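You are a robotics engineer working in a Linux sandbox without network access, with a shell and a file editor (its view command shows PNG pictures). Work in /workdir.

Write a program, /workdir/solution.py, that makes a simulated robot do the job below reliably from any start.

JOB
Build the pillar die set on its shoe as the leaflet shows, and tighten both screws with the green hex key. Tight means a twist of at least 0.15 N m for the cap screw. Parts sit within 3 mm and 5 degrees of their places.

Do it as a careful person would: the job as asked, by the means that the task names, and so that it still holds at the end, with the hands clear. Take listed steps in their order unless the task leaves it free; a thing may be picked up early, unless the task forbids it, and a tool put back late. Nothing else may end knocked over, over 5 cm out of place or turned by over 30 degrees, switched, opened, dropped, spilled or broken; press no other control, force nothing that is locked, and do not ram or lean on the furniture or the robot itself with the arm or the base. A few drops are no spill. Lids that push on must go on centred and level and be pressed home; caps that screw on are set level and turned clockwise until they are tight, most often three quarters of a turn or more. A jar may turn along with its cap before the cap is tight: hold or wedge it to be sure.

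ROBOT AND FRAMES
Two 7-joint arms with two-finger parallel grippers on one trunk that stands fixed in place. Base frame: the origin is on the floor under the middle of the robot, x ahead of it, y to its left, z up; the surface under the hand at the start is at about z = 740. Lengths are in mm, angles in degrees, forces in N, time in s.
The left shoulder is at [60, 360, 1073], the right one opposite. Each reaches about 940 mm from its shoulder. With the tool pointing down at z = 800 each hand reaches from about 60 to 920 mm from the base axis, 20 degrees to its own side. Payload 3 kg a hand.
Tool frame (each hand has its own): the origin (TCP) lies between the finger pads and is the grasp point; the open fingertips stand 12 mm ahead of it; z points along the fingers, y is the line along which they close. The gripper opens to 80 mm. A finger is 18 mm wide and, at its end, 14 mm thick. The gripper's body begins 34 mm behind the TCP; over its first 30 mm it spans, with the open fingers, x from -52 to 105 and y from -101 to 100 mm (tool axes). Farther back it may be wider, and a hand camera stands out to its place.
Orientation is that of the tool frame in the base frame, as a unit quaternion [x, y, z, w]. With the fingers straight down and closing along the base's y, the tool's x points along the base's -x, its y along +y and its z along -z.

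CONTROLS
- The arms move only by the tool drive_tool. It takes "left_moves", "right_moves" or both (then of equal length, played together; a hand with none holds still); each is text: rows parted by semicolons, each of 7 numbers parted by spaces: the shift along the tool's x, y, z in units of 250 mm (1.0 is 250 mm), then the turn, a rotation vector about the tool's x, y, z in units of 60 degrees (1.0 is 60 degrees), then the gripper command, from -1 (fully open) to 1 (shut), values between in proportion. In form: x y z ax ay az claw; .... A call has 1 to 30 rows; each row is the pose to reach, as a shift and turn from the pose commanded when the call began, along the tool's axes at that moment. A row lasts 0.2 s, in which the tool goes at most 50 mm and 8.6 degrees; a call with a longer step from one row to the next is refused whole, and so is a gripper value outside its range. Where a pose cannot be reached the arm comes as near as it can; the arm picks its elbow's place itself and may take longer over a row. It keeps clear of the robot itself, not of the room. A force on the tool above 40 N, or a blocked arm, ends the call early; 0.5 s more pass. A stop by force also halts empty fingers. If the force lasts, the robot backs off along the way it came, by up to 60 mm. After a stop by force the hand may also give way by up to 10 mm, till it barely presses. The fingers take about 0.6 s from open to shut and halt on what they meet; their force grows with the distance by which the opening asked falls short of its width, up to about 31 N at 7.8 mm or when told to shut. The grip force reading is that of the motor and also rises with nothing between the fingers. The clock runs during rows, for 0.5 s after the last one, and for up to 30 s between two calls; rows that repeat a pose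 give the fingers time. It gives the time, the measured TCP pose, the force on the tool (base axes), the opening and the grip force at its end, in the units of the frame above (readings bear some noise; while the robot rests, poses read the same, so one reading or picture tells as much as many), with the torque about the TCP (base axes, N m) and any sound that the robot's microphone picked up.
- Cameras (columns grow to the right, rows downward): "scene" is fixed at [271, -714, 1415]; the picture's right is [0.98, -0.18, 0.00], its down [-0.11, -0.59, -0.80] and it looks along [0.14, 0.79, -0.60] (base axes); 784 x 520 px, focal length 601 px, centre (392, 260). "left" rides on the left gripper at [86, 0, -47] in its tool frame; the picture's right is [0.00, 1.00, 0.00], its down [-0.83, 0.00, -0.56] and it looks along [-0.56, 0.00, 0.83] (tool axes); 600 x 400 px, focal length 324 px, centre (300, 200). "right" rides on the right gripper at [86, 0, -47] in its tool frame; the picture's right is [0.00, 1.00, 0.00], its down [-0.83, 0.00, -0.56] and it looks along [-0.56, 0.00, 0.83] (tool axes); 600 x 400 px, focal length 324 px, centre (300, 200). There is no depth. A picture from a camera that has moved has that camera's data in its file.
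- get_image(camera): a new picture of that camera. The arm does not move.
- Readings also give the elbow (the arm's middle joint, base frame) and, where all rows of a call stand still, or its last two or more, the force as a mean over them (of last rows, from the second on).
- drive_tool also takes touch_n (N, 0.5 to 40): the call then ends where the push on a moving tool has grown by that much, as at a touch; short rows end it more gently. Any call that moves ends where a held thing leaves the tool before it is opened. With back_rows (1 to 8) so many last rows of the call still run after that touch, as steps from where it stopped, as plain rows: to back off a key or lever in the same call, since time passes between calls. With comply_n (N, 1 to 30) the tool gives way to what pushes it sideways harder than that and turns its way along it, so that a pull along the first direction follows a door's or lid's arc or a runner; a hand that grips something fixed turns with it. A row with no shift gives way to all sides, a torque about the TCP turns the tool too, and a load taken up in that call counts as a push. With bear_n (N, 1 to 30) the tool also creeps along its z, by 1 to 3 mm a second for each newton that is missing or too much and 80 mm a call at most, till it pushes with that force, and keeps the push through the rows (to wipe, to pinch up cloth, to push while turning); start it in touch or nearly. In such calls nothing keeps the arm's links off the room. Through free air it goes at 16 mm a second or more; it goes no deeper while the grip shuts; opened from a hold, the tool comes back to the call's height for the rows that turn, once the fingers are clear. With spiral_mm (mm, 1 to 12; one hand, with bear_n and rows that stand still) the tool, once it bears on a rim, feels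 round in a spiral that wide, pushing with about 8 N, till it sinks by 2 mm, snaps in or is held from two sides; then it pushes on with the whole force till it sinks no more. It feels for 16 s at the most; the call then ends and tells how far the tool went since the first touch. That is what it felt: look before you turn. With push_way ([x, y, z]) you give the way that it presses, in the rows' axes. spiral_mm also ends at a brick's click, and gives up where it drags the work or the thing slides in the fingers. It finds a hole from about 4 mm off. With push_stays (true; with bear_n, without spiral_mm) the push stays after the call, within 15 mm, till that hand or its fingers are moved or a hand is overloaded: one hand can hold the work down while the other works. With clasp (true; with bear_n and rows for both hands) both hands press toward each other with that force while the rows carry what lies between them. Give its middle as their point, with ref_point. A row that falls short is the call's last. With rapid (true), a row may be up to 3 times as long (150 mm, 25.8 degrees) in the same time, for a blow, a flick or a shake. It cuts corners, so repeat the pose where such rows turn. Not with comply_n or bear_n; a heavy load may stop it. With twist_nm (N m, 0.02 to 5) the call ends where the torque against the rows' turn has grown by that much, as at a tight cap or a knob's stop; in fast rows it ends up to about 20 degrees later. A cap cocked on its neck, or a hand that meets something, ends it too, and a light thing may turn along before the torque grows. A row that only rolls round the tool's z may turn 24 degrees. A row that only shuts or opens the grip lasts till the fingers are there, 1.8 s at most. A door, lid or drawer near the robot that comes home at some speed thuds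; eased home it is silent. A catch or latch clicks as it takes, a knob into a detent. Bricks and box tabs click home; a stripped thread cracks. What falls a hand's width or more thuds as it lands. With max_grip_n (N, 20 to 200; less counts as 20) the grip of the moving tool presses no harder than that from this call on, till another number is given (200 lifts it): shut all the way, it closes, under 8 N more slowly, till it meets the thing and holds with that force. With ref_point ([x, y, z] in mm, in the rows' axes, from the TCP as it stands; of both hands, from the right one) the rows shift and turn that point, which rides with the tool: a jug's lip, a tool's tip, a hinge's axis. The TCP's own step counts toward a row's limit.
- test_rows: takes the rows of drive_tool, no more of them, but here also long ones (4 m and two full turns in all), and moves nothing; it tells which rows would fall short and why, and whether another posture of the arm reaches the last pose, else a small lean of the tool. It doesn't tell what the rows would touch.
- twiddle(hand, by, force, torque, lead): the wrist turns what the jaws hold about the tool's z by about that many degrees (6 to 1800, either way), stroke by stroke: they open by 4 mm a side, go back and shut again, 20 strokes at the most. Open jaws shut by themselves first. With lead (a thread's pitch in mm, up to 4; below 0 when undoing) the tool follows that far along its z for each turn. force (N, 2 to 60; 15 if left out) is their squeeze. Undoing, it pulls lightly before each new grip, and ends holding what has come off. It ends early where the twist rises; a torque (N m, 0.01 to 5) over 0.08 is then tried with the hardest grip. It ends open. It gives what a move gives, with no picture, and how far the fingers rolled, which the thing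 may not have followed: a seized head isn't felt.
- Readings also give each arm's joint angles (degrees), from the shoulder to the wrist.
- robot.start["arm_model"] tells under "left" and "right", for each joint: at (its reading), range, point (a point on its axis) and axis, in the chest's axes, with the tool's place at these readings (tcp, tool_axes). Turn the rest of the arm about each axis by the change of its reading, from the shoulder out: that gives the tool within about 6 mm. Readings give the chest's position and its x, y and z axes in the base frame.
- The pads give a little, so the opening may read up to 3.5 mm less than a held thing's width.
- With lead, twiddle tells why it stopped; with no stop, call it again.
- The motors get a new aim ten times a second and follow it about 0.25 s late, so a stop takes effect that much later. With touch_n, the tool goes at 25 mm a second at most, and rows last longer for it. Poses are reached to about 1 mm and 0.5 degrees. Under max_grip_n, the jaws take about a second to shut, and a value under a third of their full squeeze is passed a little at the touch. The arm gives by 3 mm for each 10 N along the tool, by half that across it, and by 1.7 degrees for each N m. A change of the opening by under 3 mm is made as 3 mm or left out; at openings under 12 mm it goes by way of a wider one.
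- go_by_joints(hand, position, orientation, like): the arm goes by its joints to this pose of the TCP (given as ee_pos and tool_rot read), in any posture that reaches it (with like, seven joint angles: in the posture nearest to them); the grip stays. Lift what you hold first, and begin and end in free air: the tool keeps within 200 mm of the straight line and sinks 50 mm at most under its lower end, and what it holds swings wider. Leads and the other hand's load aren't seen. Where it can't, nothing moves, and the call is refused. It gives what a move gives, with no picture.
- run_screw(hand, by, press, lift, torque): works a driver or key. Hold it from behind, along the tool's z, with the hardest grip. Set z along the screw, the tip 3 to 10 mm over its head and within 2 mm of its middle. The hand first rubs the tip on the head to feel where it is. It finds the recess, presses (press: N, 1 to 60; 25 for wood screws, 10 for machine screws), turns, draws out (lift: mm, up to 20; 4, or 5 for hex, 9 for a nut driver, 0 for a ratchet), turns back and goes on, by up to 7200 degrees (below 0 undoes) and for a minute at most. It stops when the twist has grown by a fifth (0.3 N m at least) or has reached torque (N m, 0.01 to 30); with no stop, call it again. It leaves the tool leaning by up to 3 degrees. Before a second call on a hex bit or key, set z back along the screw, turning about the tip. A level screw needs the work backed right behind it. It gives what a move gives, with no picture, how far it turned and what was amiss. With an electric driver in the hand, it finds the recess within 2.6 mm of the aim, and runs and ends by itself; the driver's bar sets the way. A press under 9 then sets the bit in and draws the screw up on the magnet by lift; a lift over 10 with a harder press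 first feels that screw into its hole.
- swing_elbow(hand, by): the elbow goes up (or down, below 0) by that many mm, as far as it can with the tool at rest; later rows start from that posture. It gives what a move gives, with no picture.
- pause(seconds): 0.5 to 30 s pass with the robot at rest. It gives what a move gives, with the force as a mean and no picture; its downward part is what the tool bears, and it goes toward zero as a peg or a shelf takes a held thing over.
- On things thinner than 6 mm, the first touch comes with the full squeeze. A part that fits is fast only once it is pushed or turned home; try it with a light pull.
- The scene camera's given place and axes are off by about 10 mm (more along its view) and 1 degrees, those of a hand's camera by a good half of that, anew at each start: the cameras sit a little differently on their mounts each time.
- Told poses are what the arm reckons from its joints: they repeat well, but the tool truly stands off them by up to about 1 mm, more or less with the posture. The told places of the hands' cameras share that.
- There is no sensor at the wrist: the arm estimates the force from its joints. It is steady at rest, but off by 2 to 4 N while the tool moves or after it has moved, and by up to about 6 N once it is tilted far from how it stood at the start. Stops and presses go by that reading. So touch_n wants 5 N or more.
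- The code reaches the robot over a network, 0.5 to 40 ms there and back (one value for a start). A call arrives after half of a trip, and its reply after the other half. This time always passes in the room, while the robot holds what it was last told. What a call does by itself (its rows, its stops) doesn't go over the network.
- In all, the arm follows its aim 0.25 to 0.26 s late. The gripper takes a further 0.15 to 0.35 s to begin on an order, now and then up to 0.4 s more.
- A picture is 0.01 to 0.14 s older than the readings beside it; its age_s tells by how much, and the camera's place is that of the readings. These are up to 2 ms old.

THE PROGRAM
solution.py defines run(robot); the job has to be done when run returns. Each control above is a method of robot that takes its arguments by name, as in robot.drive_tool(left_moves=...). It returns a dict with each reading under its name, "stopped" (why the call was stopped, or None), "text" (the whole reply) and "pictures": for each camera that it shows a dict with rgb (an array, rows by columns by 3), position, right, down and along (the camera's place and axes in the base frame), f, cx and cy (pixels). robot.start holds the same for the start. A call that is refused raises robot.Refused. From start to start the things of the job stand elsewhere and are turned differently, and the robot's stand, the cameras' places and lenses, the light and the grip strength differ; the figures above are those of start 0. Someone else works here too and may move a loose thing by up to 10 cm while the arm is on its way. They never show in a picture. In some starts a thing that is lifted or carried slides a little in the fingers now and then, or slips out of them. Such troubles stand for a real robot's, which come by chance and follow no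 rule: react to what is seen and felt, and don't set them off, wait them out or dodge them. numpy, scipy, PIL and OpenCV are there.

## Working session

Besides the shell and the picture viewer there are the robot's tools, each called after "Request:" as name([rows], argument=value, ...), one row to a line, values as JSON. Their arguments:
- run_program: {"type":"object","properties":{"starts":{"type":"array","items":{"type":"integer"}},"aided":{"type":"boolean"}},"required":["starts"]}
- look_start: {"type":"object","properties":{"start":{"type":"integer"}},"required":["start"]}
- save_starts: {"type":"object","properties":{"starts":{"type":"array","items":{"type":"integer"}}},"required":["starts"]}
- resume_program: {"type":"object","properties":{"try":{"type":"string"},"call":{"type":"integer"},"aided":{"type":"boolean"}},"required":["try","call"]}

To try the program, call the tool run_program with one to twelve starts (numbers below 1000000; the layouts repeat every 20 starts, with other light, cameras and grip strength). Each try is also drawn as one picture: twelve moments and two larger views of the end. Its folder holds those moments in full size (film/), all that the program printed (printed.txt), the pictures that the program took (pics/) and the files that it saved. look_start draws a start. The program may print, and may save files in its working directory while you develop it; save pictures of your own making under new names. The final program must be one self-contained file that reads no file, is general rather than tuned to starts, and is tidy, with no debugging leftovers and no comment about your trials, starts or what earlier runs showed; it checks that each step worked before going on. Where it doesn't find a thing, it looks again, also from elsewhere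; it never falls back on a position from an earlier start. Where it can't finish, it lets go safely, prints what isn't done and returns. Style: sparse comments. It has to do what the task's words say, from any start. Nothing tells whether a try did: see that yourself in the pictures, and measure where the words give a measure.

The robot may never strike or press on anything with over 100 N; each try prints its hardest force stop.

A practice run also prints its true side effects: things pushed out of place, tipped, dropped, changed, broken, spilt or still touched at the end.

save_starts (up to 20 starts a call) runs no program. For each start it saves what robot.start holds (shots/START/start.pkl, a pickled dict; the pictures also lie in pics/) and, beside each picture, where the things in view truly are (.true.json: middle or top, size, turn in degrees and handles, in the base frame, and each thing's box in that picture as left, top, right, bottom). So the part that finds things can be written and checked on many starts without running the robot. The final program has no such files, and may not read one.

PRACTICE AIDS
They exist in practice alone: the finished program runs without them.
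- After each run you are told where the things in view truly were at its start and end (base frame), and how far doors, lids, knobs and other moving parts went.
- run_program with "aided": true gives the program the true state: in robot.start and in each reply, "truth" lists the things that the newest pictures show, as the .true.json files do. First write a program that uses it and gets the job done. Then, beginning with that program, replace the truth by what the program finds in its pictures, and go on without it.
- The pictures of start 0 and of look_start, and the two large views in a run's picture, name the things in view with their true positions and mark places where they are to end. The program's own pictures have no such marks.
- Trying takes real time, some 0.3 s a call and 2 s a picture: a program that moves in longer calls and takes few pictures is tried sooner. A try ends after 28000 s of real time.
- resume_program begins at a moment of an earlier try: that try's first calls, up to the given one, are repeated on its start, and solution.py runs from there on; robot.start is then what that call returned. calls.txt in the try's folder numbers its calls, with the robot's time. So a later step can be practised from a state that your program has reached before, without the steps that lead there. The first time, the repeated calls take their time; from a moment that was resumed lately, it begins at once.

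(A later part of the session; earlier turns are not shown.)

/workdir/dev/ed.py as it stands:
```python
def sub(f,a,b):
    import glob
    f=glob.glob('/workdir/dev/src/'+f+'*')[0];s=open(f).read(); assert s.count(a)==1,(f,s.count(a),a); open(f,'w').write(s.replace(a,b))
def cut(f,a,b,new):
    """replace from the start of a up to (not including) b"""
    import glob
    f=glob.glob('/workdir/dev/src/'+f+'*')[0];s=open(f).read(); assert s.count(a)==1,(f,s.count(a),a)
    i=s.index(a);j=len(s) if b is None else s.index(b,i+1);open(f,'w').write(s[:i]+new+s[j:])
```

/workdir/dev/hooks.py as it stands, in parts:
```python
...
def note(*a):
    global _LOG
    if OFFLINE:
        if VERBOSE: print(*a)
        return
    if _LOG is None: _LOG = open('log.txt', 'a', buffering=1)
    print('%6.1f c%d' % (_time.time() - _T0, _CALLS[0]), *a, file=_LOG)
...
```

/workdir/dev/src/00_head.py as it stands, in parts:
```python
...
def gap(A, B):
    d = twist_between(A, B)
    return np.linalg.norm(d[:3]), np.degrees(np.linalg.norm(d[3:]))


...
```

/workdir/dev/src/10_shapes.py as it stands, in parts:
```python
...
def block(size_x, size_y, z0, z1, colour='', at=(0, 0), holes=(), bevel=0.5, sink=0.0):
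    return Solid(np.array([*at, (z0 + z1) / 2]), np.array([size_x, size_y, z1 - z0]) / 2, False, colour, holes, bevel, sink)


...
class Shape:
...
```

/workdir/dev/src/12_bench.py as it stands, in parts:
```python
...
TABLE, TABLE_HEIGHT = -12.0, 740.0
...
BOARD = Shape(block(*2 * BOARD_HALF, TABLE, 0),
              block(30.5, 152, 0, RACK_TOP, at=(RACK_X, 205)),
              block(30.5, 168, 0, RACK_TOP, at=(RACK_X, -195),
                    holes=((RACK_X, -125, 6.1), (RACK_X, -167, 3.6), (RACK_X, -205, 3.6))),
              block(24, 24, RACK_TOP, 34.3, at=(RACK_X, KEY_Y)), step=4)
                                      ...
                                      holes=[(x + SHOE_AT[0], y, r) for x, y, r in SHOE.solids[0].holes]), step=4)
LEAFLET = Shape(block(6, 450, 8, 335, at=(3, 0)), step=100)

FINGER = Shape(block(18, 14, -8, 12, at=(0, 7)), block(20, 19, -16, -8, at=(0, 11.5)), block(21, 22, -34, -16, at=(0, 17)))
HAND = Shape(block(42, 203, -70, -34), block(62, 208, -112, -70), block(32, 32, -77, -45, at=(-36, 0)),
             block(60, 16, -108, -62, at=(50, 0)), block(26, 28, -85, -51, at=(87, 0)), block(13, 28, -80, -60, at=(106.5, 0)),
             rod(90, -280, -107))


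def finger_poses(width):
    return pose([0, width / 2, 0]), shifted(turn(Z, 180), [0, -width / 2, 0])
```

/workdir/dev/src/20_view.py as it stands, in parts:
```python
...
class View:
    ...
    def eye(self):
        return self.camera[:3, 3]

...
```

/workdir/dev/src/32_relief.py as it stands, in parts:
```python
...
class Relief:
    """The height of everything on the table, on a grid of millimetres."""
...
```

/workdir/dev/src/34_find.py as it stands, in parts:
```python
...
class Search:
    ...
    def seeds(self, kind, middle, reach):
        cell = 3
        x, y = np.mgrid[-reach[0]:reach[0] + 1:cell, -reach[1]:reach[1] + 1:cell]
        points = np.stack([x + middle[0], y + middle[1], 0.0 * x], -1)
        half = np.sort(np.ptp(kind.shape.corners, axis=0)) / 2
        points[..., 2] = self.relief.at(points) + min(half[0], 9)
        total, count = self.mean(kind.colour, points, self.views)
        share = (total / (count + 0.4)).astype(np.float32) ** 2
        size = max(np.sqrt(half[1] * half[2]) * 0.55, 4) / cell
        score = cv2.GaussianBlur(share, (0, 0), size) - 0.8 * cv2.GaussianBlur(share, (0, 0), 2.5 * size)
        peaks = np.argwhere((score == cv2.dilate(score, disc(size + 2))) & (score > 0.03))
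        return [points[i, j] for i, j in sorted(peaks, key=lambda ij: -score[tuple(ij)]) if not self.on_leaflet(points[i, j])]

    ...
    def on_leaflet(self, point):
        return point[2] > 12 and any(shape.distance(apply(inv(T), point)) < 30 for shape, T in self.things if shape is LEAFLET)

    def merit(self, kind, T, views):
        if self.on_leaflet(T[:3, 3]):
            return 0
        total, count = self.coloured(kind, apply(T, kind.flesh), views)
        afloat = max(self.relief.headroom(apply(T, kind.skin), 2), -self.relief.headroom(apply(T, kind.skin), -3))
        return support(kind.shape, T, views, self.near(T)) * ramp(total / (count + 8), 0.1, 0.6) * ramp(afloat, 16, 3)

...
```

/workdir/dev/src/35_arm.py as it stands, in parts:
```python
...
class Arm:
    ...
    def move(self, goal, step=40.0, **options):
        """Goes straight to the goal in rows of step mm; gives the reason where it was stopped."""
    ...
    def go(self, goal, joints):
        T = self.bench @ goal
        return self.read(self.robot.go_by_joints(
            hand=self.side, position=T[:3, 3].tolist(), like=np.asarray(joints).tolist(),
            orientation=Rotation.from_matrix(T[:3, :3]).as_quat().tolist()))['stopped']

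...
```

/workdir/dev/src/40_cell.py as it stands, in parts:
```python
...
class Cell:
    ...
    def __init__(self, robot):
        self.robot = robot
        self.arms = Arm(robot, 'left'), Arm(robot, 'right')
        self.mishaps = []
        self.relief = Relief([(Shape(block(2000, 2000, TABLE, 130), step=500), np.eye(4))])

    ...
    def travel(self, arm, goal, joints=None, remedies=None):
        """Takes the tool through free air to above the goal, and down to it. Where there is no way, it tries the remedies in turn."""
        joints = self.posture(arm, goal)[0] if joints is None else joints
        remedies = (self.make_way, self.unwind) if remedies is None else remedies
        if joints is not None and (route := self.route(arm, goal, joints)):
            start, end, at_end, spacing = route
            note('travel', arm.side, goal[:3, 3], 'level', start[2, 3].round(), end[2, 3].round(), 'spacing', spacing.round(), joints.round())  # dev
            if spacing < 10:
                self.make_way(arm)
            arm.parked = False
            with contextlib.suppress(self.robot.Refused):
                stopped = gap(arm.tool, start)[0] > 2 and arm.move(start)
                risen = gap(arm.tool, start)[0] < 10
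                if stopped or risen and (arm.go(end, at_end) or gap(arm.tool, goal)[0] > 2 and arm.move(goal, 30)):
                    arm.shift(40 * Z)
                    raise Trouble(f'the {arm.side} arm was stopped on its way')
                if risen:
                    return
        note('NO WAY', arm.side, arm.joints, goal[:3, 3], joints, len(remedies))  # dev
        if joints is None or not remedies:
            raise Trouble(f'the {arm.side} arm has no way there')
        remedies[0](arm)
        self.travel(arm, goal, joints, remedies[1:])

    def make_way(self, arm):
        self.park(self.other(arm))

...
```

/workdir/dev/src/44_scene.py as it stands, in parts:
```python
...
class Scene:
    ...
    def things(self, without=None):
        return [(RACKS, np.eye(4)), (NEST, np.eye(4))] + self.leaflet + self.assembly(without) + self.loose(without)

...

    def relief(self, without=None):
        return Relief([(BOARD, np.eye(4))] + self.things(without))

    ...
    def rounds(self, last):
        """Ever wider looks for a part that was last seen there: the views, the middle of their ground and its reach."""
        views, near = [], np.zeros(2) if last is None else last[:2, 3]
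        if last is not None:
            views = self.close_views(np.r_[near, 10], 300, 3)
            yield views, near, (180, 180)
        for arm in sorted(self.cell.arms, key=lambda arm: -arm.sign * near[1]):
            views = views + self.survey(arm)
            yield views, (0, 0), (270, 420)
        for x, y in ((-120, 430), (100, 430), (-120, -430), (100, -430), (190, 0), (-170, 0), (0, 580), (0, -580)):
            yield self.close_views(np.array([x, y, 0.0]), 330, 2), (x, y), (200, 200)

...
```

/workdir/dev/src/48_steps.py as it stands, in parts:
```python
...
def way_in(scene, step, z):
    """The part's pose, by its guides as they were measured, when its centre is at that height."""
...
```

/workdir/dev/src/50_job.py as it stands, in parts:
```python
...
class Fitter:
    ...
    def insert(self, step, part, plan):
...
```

View /tmp/m.png

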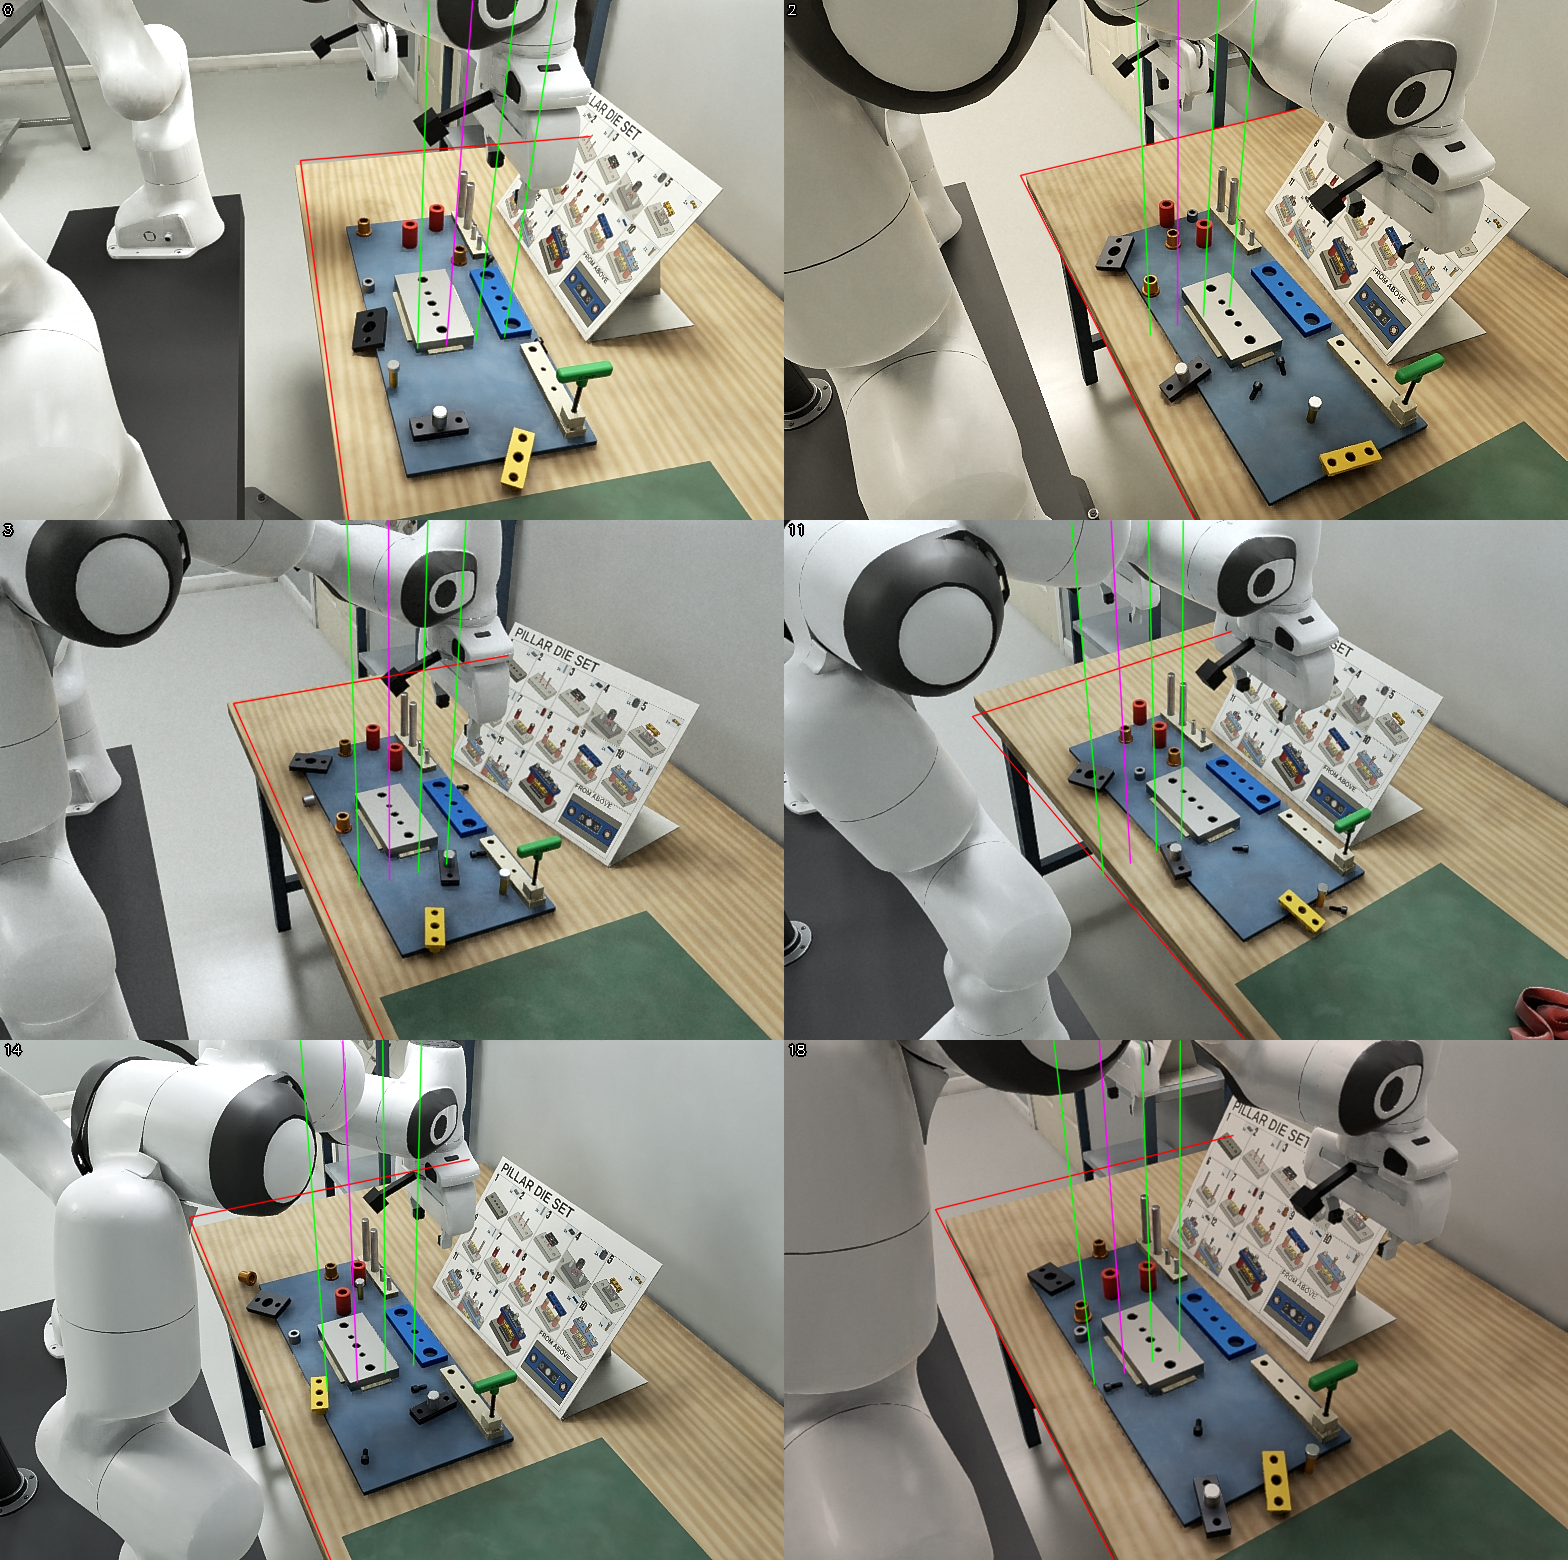

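```bash
cd /workdir/dev; cp -r src src_bak025; cat ed.py; sed -n 1,135p src/10_shapes.py; grep -n "Relief(" src/*
```

```text
def sub(f,a,b):
    import glob
    f=glob.glob('/workdir/dev/src/'+f+'*')[0];s=open(f).read(); assert s.count(a)==1,(f,s.count(a),a); open(f,'w').write(s.replace(a,b))
def cut(f,a,b,new):
    """replace from the start of a up to (not including) b"""
    import glob
    f=glob.glob('/workdir/dev/src/'+f+'*')[0];s=open(f).read(); assert s.count(a)==1,(f,s.count(a),a)
    i=s.index(a);j=len(s) if b is None else s.index(b,i+1);open(f,'w').write(s[:i]+new+s[j:])

# ---------------------------------------------------------------- shapes

@dataclass
class Solid:
    """A block, or an upright rod where round. Holes are (x, y, radius) and run along z."""
    centre: np.ndarray
    half: np.ndarray
    round: bool
    colour: str
    holes: tuple
    bevel: float
    sink: float

    def distance(self, p):
        q = np.abs(p - self.centre)
        if self.round:
            a, b = np.hypot(q[..., 0], q[..., 1]) - self.half[0], q[..., 2] - self.half[2]
            return np.hypot(np.maximum(a, 0), np.maximum(b, 0)) + np.minimum(np.maximum(a, b), 0)
        q -= self.half
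        return np.linalg.norm(np.maximum(q, 0), axis=-1) + np.minimum(q.max(-1), 0)

    def span(self, eye, rays, grow=0.0):
        """Where eye + t * ray enters and leaves the solid; it misses where enter > leave."""
        o, half = eye - self.centre, self.half + grow
        rays = np.where(np.abs(rays) < 1e-9, 1e-9, rays)
        a, b = (-half - o) / rays, (half - o) / rays
        enter, leave = np.minimum(a, b).max(-1), np.maximum(a, b).min(-1)
        if self.round:
            aa = rays[..., 0] ** 2 + rays[..., 1] ** 2
            mid = -(rays[..., 0] * o[..., 0] + rays[..., 1] * o[..., 1]) / aa
            square = mid ** 2 - (o[..., 0] ** 2 + o[..., 1] ** 2 - half[0] ** 2) / aa
            root = np.sqrt(np.maximum(square, 0))
            enter, leave = np.maximum(enter, mid - root), np.where(square > 0, np.minimum(leave, mid + root), -np.inf)
        return enter, leave

    def edges(self, step):
        """Rows of point, tangent, the two face normals and the bevel (below 0 for a hole's rim)."""
        rows = []

        def ring(x, y, r, z, up, sign, bevel):
            a = np.linspace(0, 2 * np.pi, max(12, int(2 * np.pi * r / step)), endpoint=False)
            out = np.c_[np.cos(a), np.sin(a), 0 * a]
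            rows.append(np.c_[r * out + [x, y, z], cross(Z, out), np.tile(up * Z, (len(a), 1)), sign * out, 0 * a + bevel])

        for up in (-1, 1):
            z = self.centre[2] + up * self.half[2]
            if self.round:
                ring(*self.centre[:2], self.half[0], z, up, 1, self.bevel)
            for x, y, r in self.holes:
                ring(x, y, r, z - up * self.sink, up, -1, -1)
        for k, s, t in itertools.product(range(0 if self.round else 3), (-1, 1), (-1, 1)):
            along, n1, n2 = np.eye(3)[k], s * np.eye(3)[k - 1], t * np.eye(3)[k - 2]
            n = max(2, int(2 * self.half[k] / step))
            offsets = ((np.arange(n) + 0.5) / n * 2 - 1) * max(self.half[k] - 1, 1)
            points = self.centre + (n1 + n2) * self.half + np.outer(offsets, along)
            rows.append(np.c_[points, np.tile(np.r_[along, n1, n2, self.bevel], (n, 1))])
        return np.vstack(rows)

    def corners(self):
        if self.round:
            a = np.linspace(0, 2 * np.pi, 24, endpoint=False)
            return self.centre + self.half * np.vstack([np.c_[np.cos(a), np.sin(a), 0 * a + s] for s in (-1, 1)])
        return self.centre + self.half * np.array(list(itertools.product((-1, 1), repeat=3)))


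def block(size_x, size_y, z0, z1, colour='', at=(0, 0), holes=(), bevel=0.5, sink=0.0):
    return Solid(np.array([*at, (z0 + z1) / 2]), np.array([size_x, size_y, z1 - z0]) / 2, False, colour, holes, bevel, sink)


def rod(diameter, z0, z1, colour='', at=(0, 0), bore=0, bevel=1.0, sink=0.0):
    holes = ((*at, bore / 2),) if bore else ()
    return Solid(np.array([*at, (z0 + z1) / 2]), np.array([diameter, diameter, z1 - z0]) / 2, True, colour, holes, bevel, sink)


class Shape:
    def __init__(self, *solids, step=2.0):
        self.solids, self.step = solids, step
        rows = [s.edges(step) for s in solids]
        for i, row in enumerate(rows):
            outside = row[:, :3] + np.where(row[:, 12:] < 0, 0.3 + solids[i].sink, 0.3) * row[:, 6:9] + 0.3 * row[:, 9:12]
            keep = np.ones(len(row), bool)
            for other in solids[:i] + solids[i + 1:]:
                keep &= other.distance(outside) > 0
            rows[i] = row[keep]
        self.edges = np.vstack(rows)
        self.corners = np.vstack([s.corners() for s in solids])
        self.radius = np.linalg.norm(self.corners, axis=1).max()

    def distance(self, points):
        return np.min([s.distance(points) for s in self.solids], axis=0)

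    def hides(self, eye, points, grow=-0.4):
        hidden = np.zeros(len(points), bool)
        for s in self.solids:
            enter, leave = s.span(eye, points - eye, grow if grow > 0 else min(grow, -0.45 * s.bevel))
            hidden |= (enter < leave) & (enter < 1) & (leave > 0)
        return hidden

    def outline(self, eye):
        """Edge points seen from eye, their tangents, outward normals and kinds (0 contour, 1 crease, 2 hole)."""
        P, T, n1, n2, bevel = np.split(self.edges, [3, 6, 9, 12], axis=1)
        view = unit(eye - P)
        f1, f2, hole = dot(n1, view), dot(n2, view), bevel[:, 0] < 0
        seen = np.where(hole, f1 > 0.25, (f1 > 0) | (f2 > 0))
        crease = (f1 > 0) & (f2 > 0)
        normal = unit(np.where(crease[:, None], n1 + n2, np.abs(f2)[:, None] * n1 + np.abs(f1)[:, None] * n2))
        normal[hole] = n2[hole]
        P = P + np.maximum(bevel, 0) * (normal - n1 - n2)
        parts = [(P[seen], T[seen], normal[seen], np.where(hole, 2, crease.astype(int))[seen])]
        for s in self.solids:
            d = (eye - s.centre) * [1, 1, 0]
            reach, r = np.linalg.norm(d), s.half[0]
            if s.round and reach > 1.3 * r:
                n = max(2, int(2 * s.half[2] / self.step))
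                heights = np.outer(((np.arange(n) + 0.5) / n * 2 - 1) * max(s.half[2] - s.bevel, 0.5), Z)
                for side in (-1, 1):
                    out = (d * r + side * cross(Z, d) * np.sqrt(reach ** 2 - r ** 2)) / reach ** 2
                    parts.append((s.centre + r * out + heights, np.tile(Z, (n, 1)), np.tile(out, (n, 1)), np.zeros(n, int)))
        P, T, normal, kind = (np.concatenate(c) for c in zip(*parts))
        seen = ~self.hides(eye, P + 2.0 * (kind == 2)[:, None] * unit(eye - P))
        return P[seen], T[seen], normal[seen], kind[seen]


def skin(shape, step):
    """Points that cover a shape's surface."""
    points = []
    for s in shape.solids:
        grid = np.stack(np.meshgrid(*[np.linspace(-1, 1, int(np.ceil(2 * h / step)) + 1) for h in s.half]), -1).reshape(-1, 3)
        grid = grid[np.abs(grid).max(1) == 1]
        if s.round:
            grid[:, :2] = unit(grid[:, :2]) * np.abs(grid[:, :2]).max(1, keepdims=True)
        points.append(s.centre + grid * s.half)
    points = np.vstack(points)
    return points[shape.distance(points) > -0.01]
src/40_cell.py:18:        self.relief = Relief([(Shape(block(2000, 2000, TABLE, 130), step=500), np.eye(4))])
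src/44_scene.py:48:        return Relief([(BOARD, np.eye(4))] + self.things(without))
src/50_job.py:134:                self.cell.relief = Relief([(BOARD, np.eye(4)), (shape, way_in(scene, step, step.entry))] + scene.things())
```

```bash
cd /workdir/dev; cat src/46_plan* src/48_steps*
```

```text
# ---------------------------------------------------------------- choosing grips

ACROSS, ALONG, AXIAL = turn(Z, 90) @ DOWN, DOWN, turn(X, 90) @ DOWN

# Where the pads may take a part: the way they close, the middle between them, the width, a cost.
SITES = {
    DOWEL: [(ALONG, z * Z, 10, 0) for z in (17, 11, 0)],
    PILLAR: [(ALONG, z * Z, 16, 0) for z in (46, 34, 18, 0)],
    DIE_PLATE: [(ACROSS, y * Y, 52, abs(y) / 12) for y in (0, -16, 16)] + [(AXIAL, 18 * X, 12, 3)],
    BUTTON: [(ALONG, z * Z, 21.6, 0) for z in (6, 0)] + [(AXIAL, 0 * Z, 20, 3)],
    BRIDGE: [(ACROSS, [0, y, 5.6], 28, abs(y) / 20) for y in (0, -14, 14, -27, 27)] + [(ALONG, 5.6 * Z, 76, 1.5)]
            + [(ALONG, -3 * Z, 73.5, 2)] + [(AXIAL, y * Y, 18, 3) for y in (-27, 27)],
    SPRING: [(ALONG, z * Z, 30, 0) for z in (19, 12, 0)] + [(AXIAL, 0 * Z, 50, 3)],
    BUSH: [(ALONG, z * Z, 23.6, 0) for z in (10, 4)] + [(ALONG, -12.5 * Z, 30.5, 1.5), (AXIAL, 0 * Z, 30, 3)],
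    TOP_PLATE: [(ACROSS, y * Y, 52, abs(y) / 8) for y in (0, -16, 16)] + [(AXIAL, 18 * X, 14, 3)],
    PUNCH: [(ALONG, 18.2 * Z, 17.8, 0), (ALONG, 0 * Z, 11.6, 0.5), (ALONG, -8 * Z, 11.6, 1), (AXIAL, 0 * Z, 45, 3)],
    SHANK_PLATE: [(ACROSS, [0, y, -12], 30, abs(y) / 14) for y in (0, -20, 20)] + [(ALONG, -12 * Z, 76, 2.5)]
                 + [(way, 9 * Z, 20, 1.5) for way in (ACROSS, ALONG)],
    SCREW: [(ALONG, 10 * Z, 12.9, 0), (ALONG, -6 * Z, 7.2, 2), (AXIAL, 0 * Z, 28, 3)],
    KEY: [(ACROSS, 42.4 * Z, 16, 0), (ALONG, 42.4 * Z, 70, 1), (ALONG, 8 * Z, 6.4, 2)],
}
OFFSETS = (0, 2), (0, 6.5), (0, 9), (0, 12.5), (0, 14), (-5, 5), (5, 5), (-6, 8), (6, 8), (-7, 10), (7, 10)
PAD = np.array([(x, 0, z) for x in np.arange(-8.5, 9) for z in np.arange(-7.5, 12)])
FINGERTIPS = FINGER_SKIN[FINGER_SKIN[:, 2] > -35]


@dataclass
class Grip:
    """The tool's pose in the part's frame. The jaws may come down aside of it and push the part over as they close."""
    tool: np.ndarray
    width: float
    cost: float
    aside: float = 0


@dataclass
class Reach:
    """A way for an arm to stand at a part: the tool's pose, the part's, the joints, and how far the jaws may open."""
    cost: float
    tool: np.ndarray = None
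    part: np.ndarray = None
    joints: np.ndarray = None
    opening: float = 0


@dataclass
class Plan:
    cost: float
    arm: Arm = None
    grip: Grip = None
    pick: Reach = None
    place: Reach = None


def fingers_at(width):
    return np.vstack([apply(F, FINGERTIPS) for F in finger_poses(width)])


@functools.cache
def grips(kind):
    found = []
    for way, point, width, cost in SITES[kind]:
        for roll, (x, z) in itertools.product(range(-180, 180, 6), OFFSETS):
            T = shifted(way, point) @ turn(Y, roll) @ pose([-x, 0, -z])
            distances = np.max([kind.shape.distance(apply(T, PAD + side * width / 2 * Y)) for side in (-1, 1)], axis=0)
            touch = PAD[distances < max(distances.min(), 0) + 0.12]
            span = np.linalg.norm(np.ptp(touch, axis=0)) if distances.min() < 0.8 else 0
            if (span > 5.5 and kind.shape.distance(apply(T, fingers_at(width))).min() > -0.6
                    and kind.shape.distance(apply(T, HAND_SKIN[HAND_SKIN[:, 2] > -115])).min() > 4):
                lever = np.linalg.norm(apply(T, touch.mean(0)) - kind.weight_at)
                depth = np.minimum(9 - np.abs(touch[:, 0]), 12 - touch[:, 2]).max()
                found.append(Grip(T, width, cost + 14 / span + 4 / depth - 0.5 + abs(touch[:, 0].mean()) / 8 + 0.2 * lever / span))
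    return found + [Grip(g.tool, g.width, g.cost + 2, aside) for g in found for aside in (-7, 7) if not kind.round and g.width < 56]


def pinches(kind, place):
    """Grips on any two opposite sides of a part as it lies; they serve to get it out of a tight place."""
    points, found = apply(place, skin(kind.shape, max(kind.shape.radius / 14, 1.2))), []
    low, high = points[:, 2].min(), points[:, 2].max()
    for yaw, tilt in itertools.product(range(0, 180, 10), (0, -12, 12, -26, 26)):
        R = turn(Z, yaw) @ turn(Y, tilt) @ DOWN
        for x, tips in itertools.product(np.linspace(-1, 1, 19) * (kind.shape.radius + 2), np.arange(high - 4, max(low, high - 20), -1.5)):
            T = shifted(R, np.r_[place[:2, 3] + x * unit(R[:2, 0]), tips + 12 * -R[2, 2] + 9 * abs(R[2, 0])])
            local = apply(inv(T), points)
            outside = np.maximum(np.abs(local[:, 0]) - 9, local[:, 2] - 12)
            held = local[outside < -1]
            width = np.ptp(held[:, 1]) if len(held) > 20 else 0
            if 5 < width < 72 and np.ptp(local[outside < 1, 1]) < width + 1.2:
                a, b = held[held[:, 1] < held[:, 1].min() + 0.6], held[held[:, 1] > held[:, 1].max() - 0.6]
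                skew = np.maximum(np.maximum(a.min(0) - b.max(0), b.min(0) - a.max(0)), 0)[::2].max() / width
                middle = (a.mean(0) + b.mean(0)) / 2
                lever = np.linalg.norm(apply(T, middle)[:2] - apply(place, kind.weight_at)[:2])
                cost = 2 + 10 * skew + lever / 8 + 6 / max(12 - middle[2], 1) + 4 / max(9 - abs(middle[0]), 1)
                found += [Grip(inv(place) @ T @ pose(middle * Y) @ turn(Z, flip), width, cost) for flip in (0, 180) if skew < 0.25]
    return found


def tilt_cost(tools):
    tilt, slant = np.degrees(np.arccos(np.clip(-tools[..., 2, 2], -1, 1))), np.degrees(np.arcsin(np.abs(tools[..., 2, 1]).clip(0, 1)))
    return np.where((tilt < 62) & (slant < 32), (tilt / 36) ** 2 + (slant / 20) ** 2, np.inf)


def crowding(relief, tools, width, aside):
    """For each tool pose, a cost for how little room the gripper has there, and the jaws' opening."""
    costs, openings = np.full((2, len(tools)), np.inf), np.zeros(len(tools))
    left = np.flatnonzero(relief.headroom(spread(tools, fingers_at(width)), 1) > 1.2)
    for penalty, play, beside in ((3.5, 2.5, 1), (1.2, 4, 2), (0, 7, 4)):
        opening = min(width + 2 * (play + abs(aside)), 80)
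        left = left[relief.headroom(spread(tools[left], fingers_at(opening)), beside) > 1.2]
        costs[0, left], openings[left] = penalty, opening
    left = np.flatnonzero(openings)
    for penalty, beside, above in ((3.5, 4, 1.6), (1.2, 8, 4), (0, 11, 6)):
        left = left[relief.headroom(spread(tools[left], HAND_SKIN), beside) > above]
        costs[1, left] = penalty
    return 0.7 * costs.max(0) + 0.3 * costs.sum(0), openings


def reaches(cell, arms, relief, places, extra, grip, weight, bound, aside=0):
    """For each arm the cheapest way to hold the grip with the part at one of the places."""
    tools = places @ grip.tool @ pose(aside * Y)
    cost = extra + weight * tilt_cost(tools)
    some = np.flatnonzero(cost < bound)
    penalty, openings = crowding(relief, tools[some], grip.width, aside)
    cost, best = cost[some] + penalty, {arm: Reach(bound) for arm in arms}
    for k, arm in itertools.product(np.argsort(cost)[:40], arms):
        if cost[k] + 0.3 < best[arm].cost:
            joints, strain = cell.posture(arm, tools[some[k]], moving=0.3)
            total = cost[k] + strain + cell.misgivings(arm, tools[some[k]])
            if total < best[arm].cost and (lifted := arm.follow(joints, raised(tools[some[k]], 200))) is not None:
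                total += max(arm.linkage.strain(lifted).clip(max=12) - 4, 0) + cell.cramp(arm, lifted) / 2
                best[arm] = min(best[arm], Reach(total, tools[some[k]], places[some[k]], joints, openings[k]), key=lambda reach: reach.cost)
    return best


def plan_move(cell, relief, starts, choice, places, extra, bound, weight=1.3, spared=None):
    """The cheapest grip that takes a part from one of the starts to one of the places, each of which has an extra cost."""
    floors = [(g.cost + tilt_cost(starts @ g.tool).min(), (extra + weight * tilt_cost(places @ g.tool)).min(), g) for g in choice]
    best, idle = Plan(bound), [arm for arm in cell.arms if arm.load is None and arm is not spared]
    for to_pick, to_place, grip in sorted(floors, key=lambda floor: floor[0] + floor[1]):
        if to_pick + to_place + 0.8 > best.cost:
            break
        picks = reaches(cell, idle, relief, starts, grip.cost, grip, 1, best.cost - to_place - 0.4, grip.aside)
        arms = [arm for arm in idle if picks[arm].tool is not None]
        if arms:
            for arm, place in reaches(cell, arms, relief, places, extra, grip, weight, best.cost - min(picks[a].cost for a in arms)).items():
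                if place.tool is not None and picks[arm].cost + place.cost < best.cost:
                    best = Plan(picks[arm].cost + place.cost, arm, grip, picks[arm], place)
    return best if best.arm else None


def free_spots(relief, near, count=5):
    """Level places on the board with the most room round them."""
    flat = (relief.height == 0).astype(np.uint8)
    room = cv2.distanceTransform((relief.height <= 0).astype(np.uint8), cv2.DIST_L2, 5)
    x, y = np.mgrid[:flat.shape[0], :flat.shape[1]] + relief.ORIGIN[:, None, None]
    worth = (np.minimum(room, 70) - np.hypot(x - near[0], y - near[1]) / 25) * (cv2.distanceTransform(flat, cv2.DIST_L2, 5) > 42)
    spots = []
    while len(spots) < count and worth.max() > 0:
        spots.append(np.array([x.flat[worth.argmax()], y.flat[worth.argmax()], 0.0]))
        worth[np.hypot(x - spots[-1][0], y - spots[-1][1]) < 35] = 0
    return spots


def grounded(kind, T):
    return pose(-Z * (kind.shape.corners @ T[2, :3]).min(), T[:3, :3])


def leaning(kind, rest):
    """Turns in which the part may be let go so that it comes to that rest, with their costs."""
    corners = apply(rest, kind.shape.corners)
    foot = corners[corners[:, 2] < corners[:, 2].min() + 0.3] - apply(rest, kind.weight_at)
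    sides = (Y, foot[:, 0].max()), (-Y, -foot[:, 0].min()), (X, -foot[:, 1].min()), (-X, foot[:, 1].max())
    return [(rest, 0)] + [(turn(axis, lean) @ rest, lean / 8) for axis, side in sides for lean in (6, 12, 18)
                          if lean <= 0.45 * np.degrees(np.arctan2(side, -foot[0, 2]))]
# ---------------------------------------------------------------- the leaflet's steps

@dataclass(eq=False)
class Step:
    """A part goes into or over its guide. Entry and seat are heights of its centre; it may be let go up to drop above the seat."""
    kind: Kind
    guide: Kind
    y: float
    entry: float
    seat: float
    drop: float
    part: Part = None
    socket: float = 0
    tight: bool = False

    def __str__(self):
        return self.kind.name + (' on the left' if self.y > 0 else ' on the right' if self.y < 0 else '')


def leaflet_steps():
    rows = ((DOWEL, None, DOWEL_Y, 44.5, 30.5, 6), (DIE_PLATE, DOWEL, 0, 59, 28, 6), (BUTTON, DIE_PLATE, 0, 44, 32, 6),
            (BRIDGE, DOWEL, 0, 62, 43, 6), (PILLAR, None, PILLAR_Y, 78, 59, 6), (SPRING, PILLAR, PILLAR_Y, 140, 47, 40),
            (BUSH, PILLAR, PILLAR_Y, 130, 87, 24), (TOP_PLATE, PILLAR, 0, 122, 85, 6), (PUNCH, TOP_PLATE, 0, 114.5, 78.5, 22),
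            (SHANK_PLATE, TOP_PLATE, 0, 119.5, 111, 3), (SCREW, SHANK_PLATE, DOWEL_Y, 120, 105, 6))
    return [Step(kind, guide, side, *heights) for kind, guide, y, *heights in rows for side in sorted({y, -y}, reverse=True)]


HOLDER = Step(KEY, None, 0, 85, 66, 3)

# Costs: of the worst fitting that is tried, of a place from which a part can't be fitted, of the worst move at all.
DEAR, NO_NEARER, HOPELESS = 14, 24, 38
PUSH_GAP = 4


def at_height(T, z):
    return shifted(T, T[:3, 2] * (z - T[2, 3]) / T[2, 2])


def way_in(scene, step, z):
    """The part's pose, by its guides as they were measured, when its centre is at that height."""
    if step.kind is KEY:
        return at_height(RACK_SEATS[KEY][0], z)
    guides = [p.pose for p in scene.guides(step)] or [scene.shoe]
    if step.guide is None or not step.guide.round:
        along = guides[0][:3, 1] * np.sign(guides[0][1, 1])
        return at_height(pose(guides[0][:3, 3] + step.y * along, swing(Y, along * [1, 1, 0])[:3, :3]), z)
    if len(guides) == 1:
        return at_height(pose(guides[0][:3, 3], swing(Z, guides[0][:3, 2])[:3, :3]), z)
    a, b = sorted((at_height(T, z + step.kind.bottom)[:3, 3] for T in guides), key=lambda p: p[1])
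    return at_height(shifted(swing(Y, b - a), (a + b) / 2), z)


def plan_fitting(scene, step, relief, starts, bound):
    drops = np.linspace(0, step.drop, int(step.drop / 4) + 2)
    turns = [S for S in step.kind.symmetries() if S[2, 2] > 0]
    places = np.array([way_in(scene, step, step.seat + drop) @ S for drop in drops for S in turns])
    extra = np.repeat(drops * (0.05 + 0.9 / step.drop), len(turns))
    return plan_move(scene.cell, relief, alike(step.kind, starts), grips(step.kind), places, extra, bound)


def alike(kind, poses):
    return (np.reshape(poses, (-1, 1, 4, 4)) @ kind.symmetries()).reshape(-1, 4, 4)


def onward_costs(scene, step, relief, places):
    """What it would cost to fit the part from each of the places; inf where it has no room."""
    room = relief.headroom(spread(places, step.kind.skin), 8) > -0.5
    costs = np.where(room, NO_NEARER, np.inf)
    plan = room.any() and plan_fitting(scene, step, relief, places[room][::5], DEAR)
    for k in np.flatnonzero(room) if plan else ():
        pick = reaches(scene.cell, [plan.arm], relief, alike(step.kind, places[k]), plan.grip.cost, plan.grip, 1, DEAR - plan.place.cost)
        if pick[plan.arm].tool is not None:
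            costs[k] = pick[plan.arm].cost + plan.place.cost
    return costs


def plan_setting_down(scene, step, part, bound):
    """A move to a free place on the board from which the part is easier to fit. Its cost includes the fitting."""
    relief, kind, places, extra = scene.relief(part), part.kind, [], []
    frames = np.array([shifted(turn(Z, yaw), spot) for spot in free_spots(relief, part.pose[:3, 3]) for yaw in range(0, 360, 30)])
    start, present = max(itertools.product(alike(kind, part.pose), kind.rests), key=lambda pair: pair[0][2, :3] @ pair[1][2, :3])
    for rest in kind.rests if len(frames) else ():
        if rest is present or kind.steady(rest):
            onward = onward_costs(scene, step, relief, frames @ grounded(kind, rest))
            as_it_lies = [(rest @ swing(start[2, :3], rest[2, :3]), 2.5)] if rest is present else []
            for T, cost in leaning(kind, rest) + as_it_lies:
                places.append(frames @ grounded(kind, T))
                extra.append(onward + cost + np.arange(len(frames)) / 100)
    if places:
        places, extra = np.concatenate(places), np.concatenate(extra)
        plan = plan_move(scene.cell, relief, alike(kind, start), grips(kind), places, extra, bound, 1)
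        bound = plan.cost - 2 if plan else bound
        pinch = bound > DEAR and kind is not TOP_PLATE
        return pinch and plan_move(scene.cell, relief, start[None], pinches(kind, start), places, extra, bound, 1) or plan


def plan_getting_rid(scene, arm):
    """Where the arm can put down what it holds: at rest if the grip allows, else as it is held."""
    part, relief = arm.load, scene.cell.relief
    frames = np.array([shifted(turn(Z, yaw), spot) for spot in free_spots(relief, arm.tool[:3, 3]) for yaw in range(0, 360, 30)])
    turns = [(rest @ S, 0) for rest in part.kind.rests if part.kind.steady(rest) for S in part.kind.symmetries(30)]
    turns.append((arm.tool @ part.in_hand, 8))
    places = np.concatenate([frames @ shifted(grounded(part.kind, T), 2 * Z) for T, _ in turns]) if len(frames) else np.zeros((0, 4, 4))
    grip, extra = Grip(inv(part.in_hand), arm.width, 0), np.repeat([cost for _, cost in turns], len(frames))
    place = reaches(scene.cell, [arm], relief, places, extra, grip, 1, 30)[arm]
    return None if place.tool is None else Plan(place.cost, arm, grip, None, place)


def grip_costs(kind, relief, T, shifts):
    """For each shift of a part, the cost of the easiest grip on it from straight above."""
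    costs, offsets = np.full(len(shifts), float(DEAR)), np.array([pose(d) - pose() for d in shifts])
    for grip in (grip for grip in grips(kind) if not grip.aside):
        tools = T @ kind.symmetries(30) @ grip.tool
        for tool in tools[tools[:, 2, 2] < -0.997]:
            some = costs > grip.cost
            costs[some] = np.minimum(costs[some], grip.cost + crowding(relief, tool + offsets[some], grip.width, 0)[0])
    return costs


def push_starts(relief, points, middle, stroke):
    """The best tool poses from which the shut jaws slide the points by that stroke."""
    way, tips, strokes, options = turn(Z, heading(stroke)), fingers_at(0), np.outer(np.linspace(0, 1, 8), stroke), []
    local = apply(inv(way), points - middle * [1, 1, 0])
    for yaw, tilt, aside in itertools.product(range(0, 360, 15), (0, -9, 9), (0, -8, 8)):
        R = turn(Z, yaw) @ turn(Y, tilt) @ DOWN
        ends = apply(R, tips[tips[:, 2] > -9])
        ahead = local[np.abs(local[:, 1] - aside) < ends[:, 1].max() - 2]
        T = shifted(way @ shifted(R, [ahead[:, 0].min(initial=0) - PUSH_GAP - ends[:, 0].max(), aside, 0]), middle * [1, 1, 0])
        T = shifted(T, Z * max(2 - relief.headroom(apply(T, tips) + strokes[:, None], 2).min(), local[:, 2].min() + 14 - T[2, 3]))
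        met = np.mean(ahead[:, 2] > T[2, 3] + ends[:, 2].min() + 2) if len(ahead) else 0
        if met > 0.35 and relief.headroom(apply(T, HAND_SKIN) + strokes[:, None], 8).min() > 5:
            options.append((abs(tilt) / 10 + abs(aside) / 8 + abs(np.sin(np.radians(2 * yaw))) - 3 * met, T))
    return [T for _, T in sorted(options, key=first)[:6]]


def plan_push(scene, part):
    """A stroke of the shut jaws that slides a part with no room round it to a better place: the arm, its start, the shift."""
    relief, points = scene.relief(part), apply(part.pose, skin(part.kind.shape, 2.5))
    middle = apply(part.pose, part.kind.weight_at)
    strokes = np.array([length * turn(Z, heading(part.pose[:3, 1]) + yaw)[:3, 0]
                        for yaw in range(0, 360, 15) for length in (8, 11, 14, 17, 20, 24, 30, 42, 55)])
    room = cv2.distanceTransform((relief.height < points[:, 2].max()).astype(np.uint8), cv2.DIST_L2, 5)
    costs = grip_costs(part.kind, relief, part.pose, strokes)
    costs -= np.minimum(room[tuple((middle[:2] + strokes[:, :2] - relief.ORIGIN).astype(int).T)], 70) / 15
    costs += 3 * (relief.at(middle + strokes, -10) < relief.at(middle) - 3)
    if not part.kind.round:
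        costs += 5 * np.abs(np.sin(np.radians(2 * (heading(strokes.T) - heading(part.pose[:3, 1])))))
    for stroke in strokes[np.argsort(costs)]:
        if relief.headroom(points + np.outer(np.linspace(0, 1, 8), stroke)[:, None], -2).min() > -2.5:
            for T in push_starts(relief, points, middle, stroke):
                strain, arm = min(((scene.cell.posture(arm, T)[1], arm) for arm in scene.cell.arms), key=first)
                if strain < 6:
                    return arm, T, stroke


def plan_step(scene, step, parts):
    """Which of the parts to take and how, and whether that move fits it or only sets it down."""
    best, bound = None, DEAR
    for part in parts:
        plan = plan_fitting(scene, step, scene.relief(part), part.pose, bound)
        if plan:
            best, bound = (part, plan, True), plan.cost
    bound = bound - 1.5 if best else HOPELESS
    for part in parts if bound > 6 else ():
        plan = plan_setting_down(scene, step, part, bound)
        if plan:
            best, bound = (part, plan, False), plan.cost
    return best
```

```bash
cd /workdir/dev; cat > /tmp/e.py <<'E'
import sys; sys.path.insert(0,'/workdir/dev')
from ed import *
sub('12_',"""LEAFLET = Shape(block(6, 450, 8, 335, at=(3, 0)), step=100)
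""","""LEAFLET = Shape(block(6, 450, 8, 335, at=(3, 0)), step=100)

# The free part of the table, and the room beyond it that the arms keep out of: behind, to the left and to the right.
TABLE_LOW, TABLE_HIGH = (-210, -590), (510, 590)
SURROUNDINGS = Shape(block(400, 2000, TABLE, 880, at=(730, 0)), block(600, 400, TABLE, 880, at=(500, 810)),
                     block(800, 400, TABLE, 70, at=(190, -800)), step=500)
""")
sub('12_',"""def finger_poses(width):""","""def on_table(points):
    return ((points[..., :2] > TABLE_LOW) & (points[..., :2] < TABLE_HIGH)).all(-1)


def finger_poses(width):""")
sub('34_',"share = (total / (count + 0.4)).astype(np.float32) ** 2","share = (on_table(points) * total / (count + 0.4)).astype(np.float32) ** 2")
sub('34_',"""        if self.on_leaflet(T[:3, 3]):
            return 0""","""        if self.on_leaflet(T[:3, 3]) or not on_table(T[:3, 3]):
            return 0""")
sub('44_',"""    def relief(self, without=None):
        return Relief([(BOARD, np.eye(4))] + self.things(without))""","""    def relief(self, without=None, more=()):
        return Relief([(BOARD, np.eye(4)), (SURROUNDINGS, np.eye(4)), *more] + self.things(without))""")
sub('50_',"Relief([(BOARD, np.eye(4)), (shape, way_in(scene, step, step.entry))] + scene.things())","scene.relief(more=[(shape, way_in(scene, step, step.entry))])")
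sub('44_',"""        for x, y in ((-120, 430), (100, 430), (-120, -430), (100, -430), (190, 0), (-170, 0), (0, 580), (0, -580)):
""","""        for x, y in ((-150, 0), (190, 0), (-90, 430), (-90, -430), (130, 430), (130, -430), (330, 350), (330, -350)):
""")
sub('40_',"self.mishaps = []","self.mishaps, self.knocks = [], 0")
cut('40_',"""                stopped = gap(arm.tool, start)[0] > 2""","        note('NO WAY'","""                self.leg(arm, start)
                if gap(arm.tool, start)[0] < 10:
                    self.leg(arm, end, at_end)
                    return self.leg(arm, goal)
""")
sub('40_',"""    def make_way(self, arm):""","""    def leg(self, arm, goal, joints=None):
        \"\"\"One stretch of a route: straight, or by the joints where these are given. A stopped arm goes back the way it came.\"\"\"
        start, at_start = arm.tool, arm.joints
        if gap(start, goal)[0] > 2 and arm.move(goal, 33) if joints is None else arm.go(goal, joints):
            self.knocks += 1
            with contextlib.suppress(self.robot.Refused):
                arm.move(start, 20) if joints is None else arm.go(start, at_start)
            raise (Trouble if self.knocks < 8 else Lost)(f'the {arm.side} arm was stopped on its way')

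    def make_way(self, arm):""")
E
python3 /tmp/e.py; cat hooks.py; grep -n "except Trouble\|suppress" src/*
```

```text
import pickle as _pickle, time as _time, traceback as _tb, base64 as _b64, zlib as _zlib
np.set_printoptions(precision=2, suppress=True, linewidth=300, legacy='1.25')
_LOG = None
_VIEWS = []
_T0 = _time.time()
_CALLS = [0]
def note(*a):
    global _LOG
    if OFFLINE:
        if VERBOSE: print(*a)
        return
    if _LOG is None: _LOG = open('log.txt', 'a', buffering=1)
    print('%6.1f c%d' % (_time.time() - _T0, _CALLS[0]), *a, file=_LOG)
def keep(view, picture):
    view.index = len(_VIEWS); _VIEWS.append(0)
    note('picture', view.index, view.arm.side)
    if not OFFLINE:
        with open('views.pkl', 'ab') as f:
            _pickle.dump(dict(index=view.index, side=view.arm.side, picture={**picture, 'rgb': cv2.imencode('.png', np.asarray(picture['rgb'], 'u1'))[1]}, told=view.told, bench=view.arm.bench, lens=view.arm.lens, gain=view.arm.gain, width=view.arm.width, screens=[T for _, T in view.screens]), f)
def _shapes():
    return {**{k.name: k.shape for k in SITES}, 'shoe': SHOE, 'board': BOARD, 'racks': RACKS, 'nest': NEST, 'leaflet': LEAFLET}
def sketch(views, bodies):
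    if OFFLINE: return
    names = {id(s): n for n, s in _shapes().items()}
    with open('sketch.pkl', 'ab') as f:
        _pickle.dump(([(v.index, v.camera) for v in views], [(names[id(s)], T) for s, T in bodies]), f)
def dump(name, obj):
    if not OFFLINE: _pickle.dump(obj, open(name, 'wb'))
def show(pl):
    if pl is None: return 'none'
    t=lambda T:'%3.0f/%4.0f'%(angle(T[:3,2],-Z)*np.sign(T[2,0]+1e-6),heading(-T[:3,0]))
    return '%4.1f %s g%.1f w%2.0f pick %.1f %s o%2.0f place %.1f %s %s t%.0f'%(pl.cost,pl.arm.side[0],pl.grip.cost,pl.grip.width,pl.pick.cost,t(pl.pick.tool),pl.pick.opening,pl.place.cost,t(pl.place.tool),pl.place.part[:3,3].round().astype(int),angle(pl.place.part[:3,2],Z))
class _Abort(BaseException): pass
class _Counted:
    def __init__(s, robot, start=None):
        s._r = robot; s.Refused = robot.Refused; s.start = start or robot.start
    def __getattr__(s, n):
        f = getattr(s._r, n)
        def call(**k):
            _CALLS[0] += 1
            if not OFFLINE and _time.time() - _T0 > LIMIT: note('ABORT'); raise _Abort('real time limit')
            return f(**k)
        return call
def _plain(o): return {k: v for k, v in vars(o).items() if k not in ('robot', 'linkage', 'kind', 'load', 'guide', 'part', 'cell', 'scene', 'steps', 'parts', 'leaflet', 'fitter', 'driver', 'key')}
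def checkpoint(job, label=''):
    if OFFLINE: return
    start = dict(job.cell.robot.start); start['pictures'] = {k: {**p, 'rgb': None} for k, p in start['pictures'].items()}
    P = job.scene.parts
    st = dict(start=start, calls=_CALLS[0], views=len(_VIEWS), arms=[_plain(a) for a in job.cell.arms], parts=[_plain(p) for p in P], scene=_plain(job.scene), job=_plain(job),
              leaflet=[T for _, T in job.scene.leaflet], steps=[P.index(s.part) if s.part else None for s in job.steps], tight=[s.tight for s in job.steps], socket=[s.socket for s in job.steps])
    dump('state_%04d.pkl' % _CALLS[0], st); note('CHECKPOINT', _CALLS[0], label)
def restored(robot, st):
    job = Job(_Counted(robot, st['start'])); _CALLS[0] = st['calls']; _VIEWS.extend([0] * st['views'])
    for o, d in [*zip(job.cell.arms, st['arms']), *zip(job.scene.parts, st['parts']), (job.scene, st['scene']), (job, st['job'])]: vars(o).update(d)
    for p in job.scene.parts:
        if p.last is not None and p.last.ndim == 1: p.last = pose(p.last)
    job.scene.leaflet = [(LEAFLET, T) for T in st['leaflet']]
    for s, k in zip(job.steps, st['steps']): s.part = None if k is None else job.scene.parts[k]
    for s, k in zip(job.steps, st.get('tight', ())): s.tight = k
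    for s, k in zip(job.steps, st.get('socket', ())): s.socket = k
    job.scene.update()
    return job
OFFLINE = False
VERBOSE = False
RESUME = None
UPTO = 99
LIMIT = 6300
def started(robot):
    return restored(robot, _pickle.loads(_zlib.decompress(_b64.b64decode(RESUME)))) if RESUME else Job(_Counted(robot))
src/40_cell.py:84:            with contextlib.suppress(self.robot.Refused):
src/40_cell.py:100:            with contextlib.suppress(self.robot.Refused):
src/40_cell.py:124:            with contextlib.suppress(Trouble):
src/40_cell.py:156:            except Trouble:
src/50_job.py:228:            except Trouble as trouble:
src/50_job.py:243:            with contextlib.suppress(Trouble):
src/50_job.py:248:                with contextlib.suppress(Trouble):
src/50_job.py:271:            except Trouble as trouble:
src/52_screws.py:29:            except Trouble as trouble:
src/52_screws.py:187:                except Trouble as trouble:
src/52_screws.py:189:                    with contextlib.suppress(Trouble):
src/60_run.py:40:        with contextlib.suppress(*setbacks):
src/60_run.py:42:    with contextlib.suppress(*setbacks):
```

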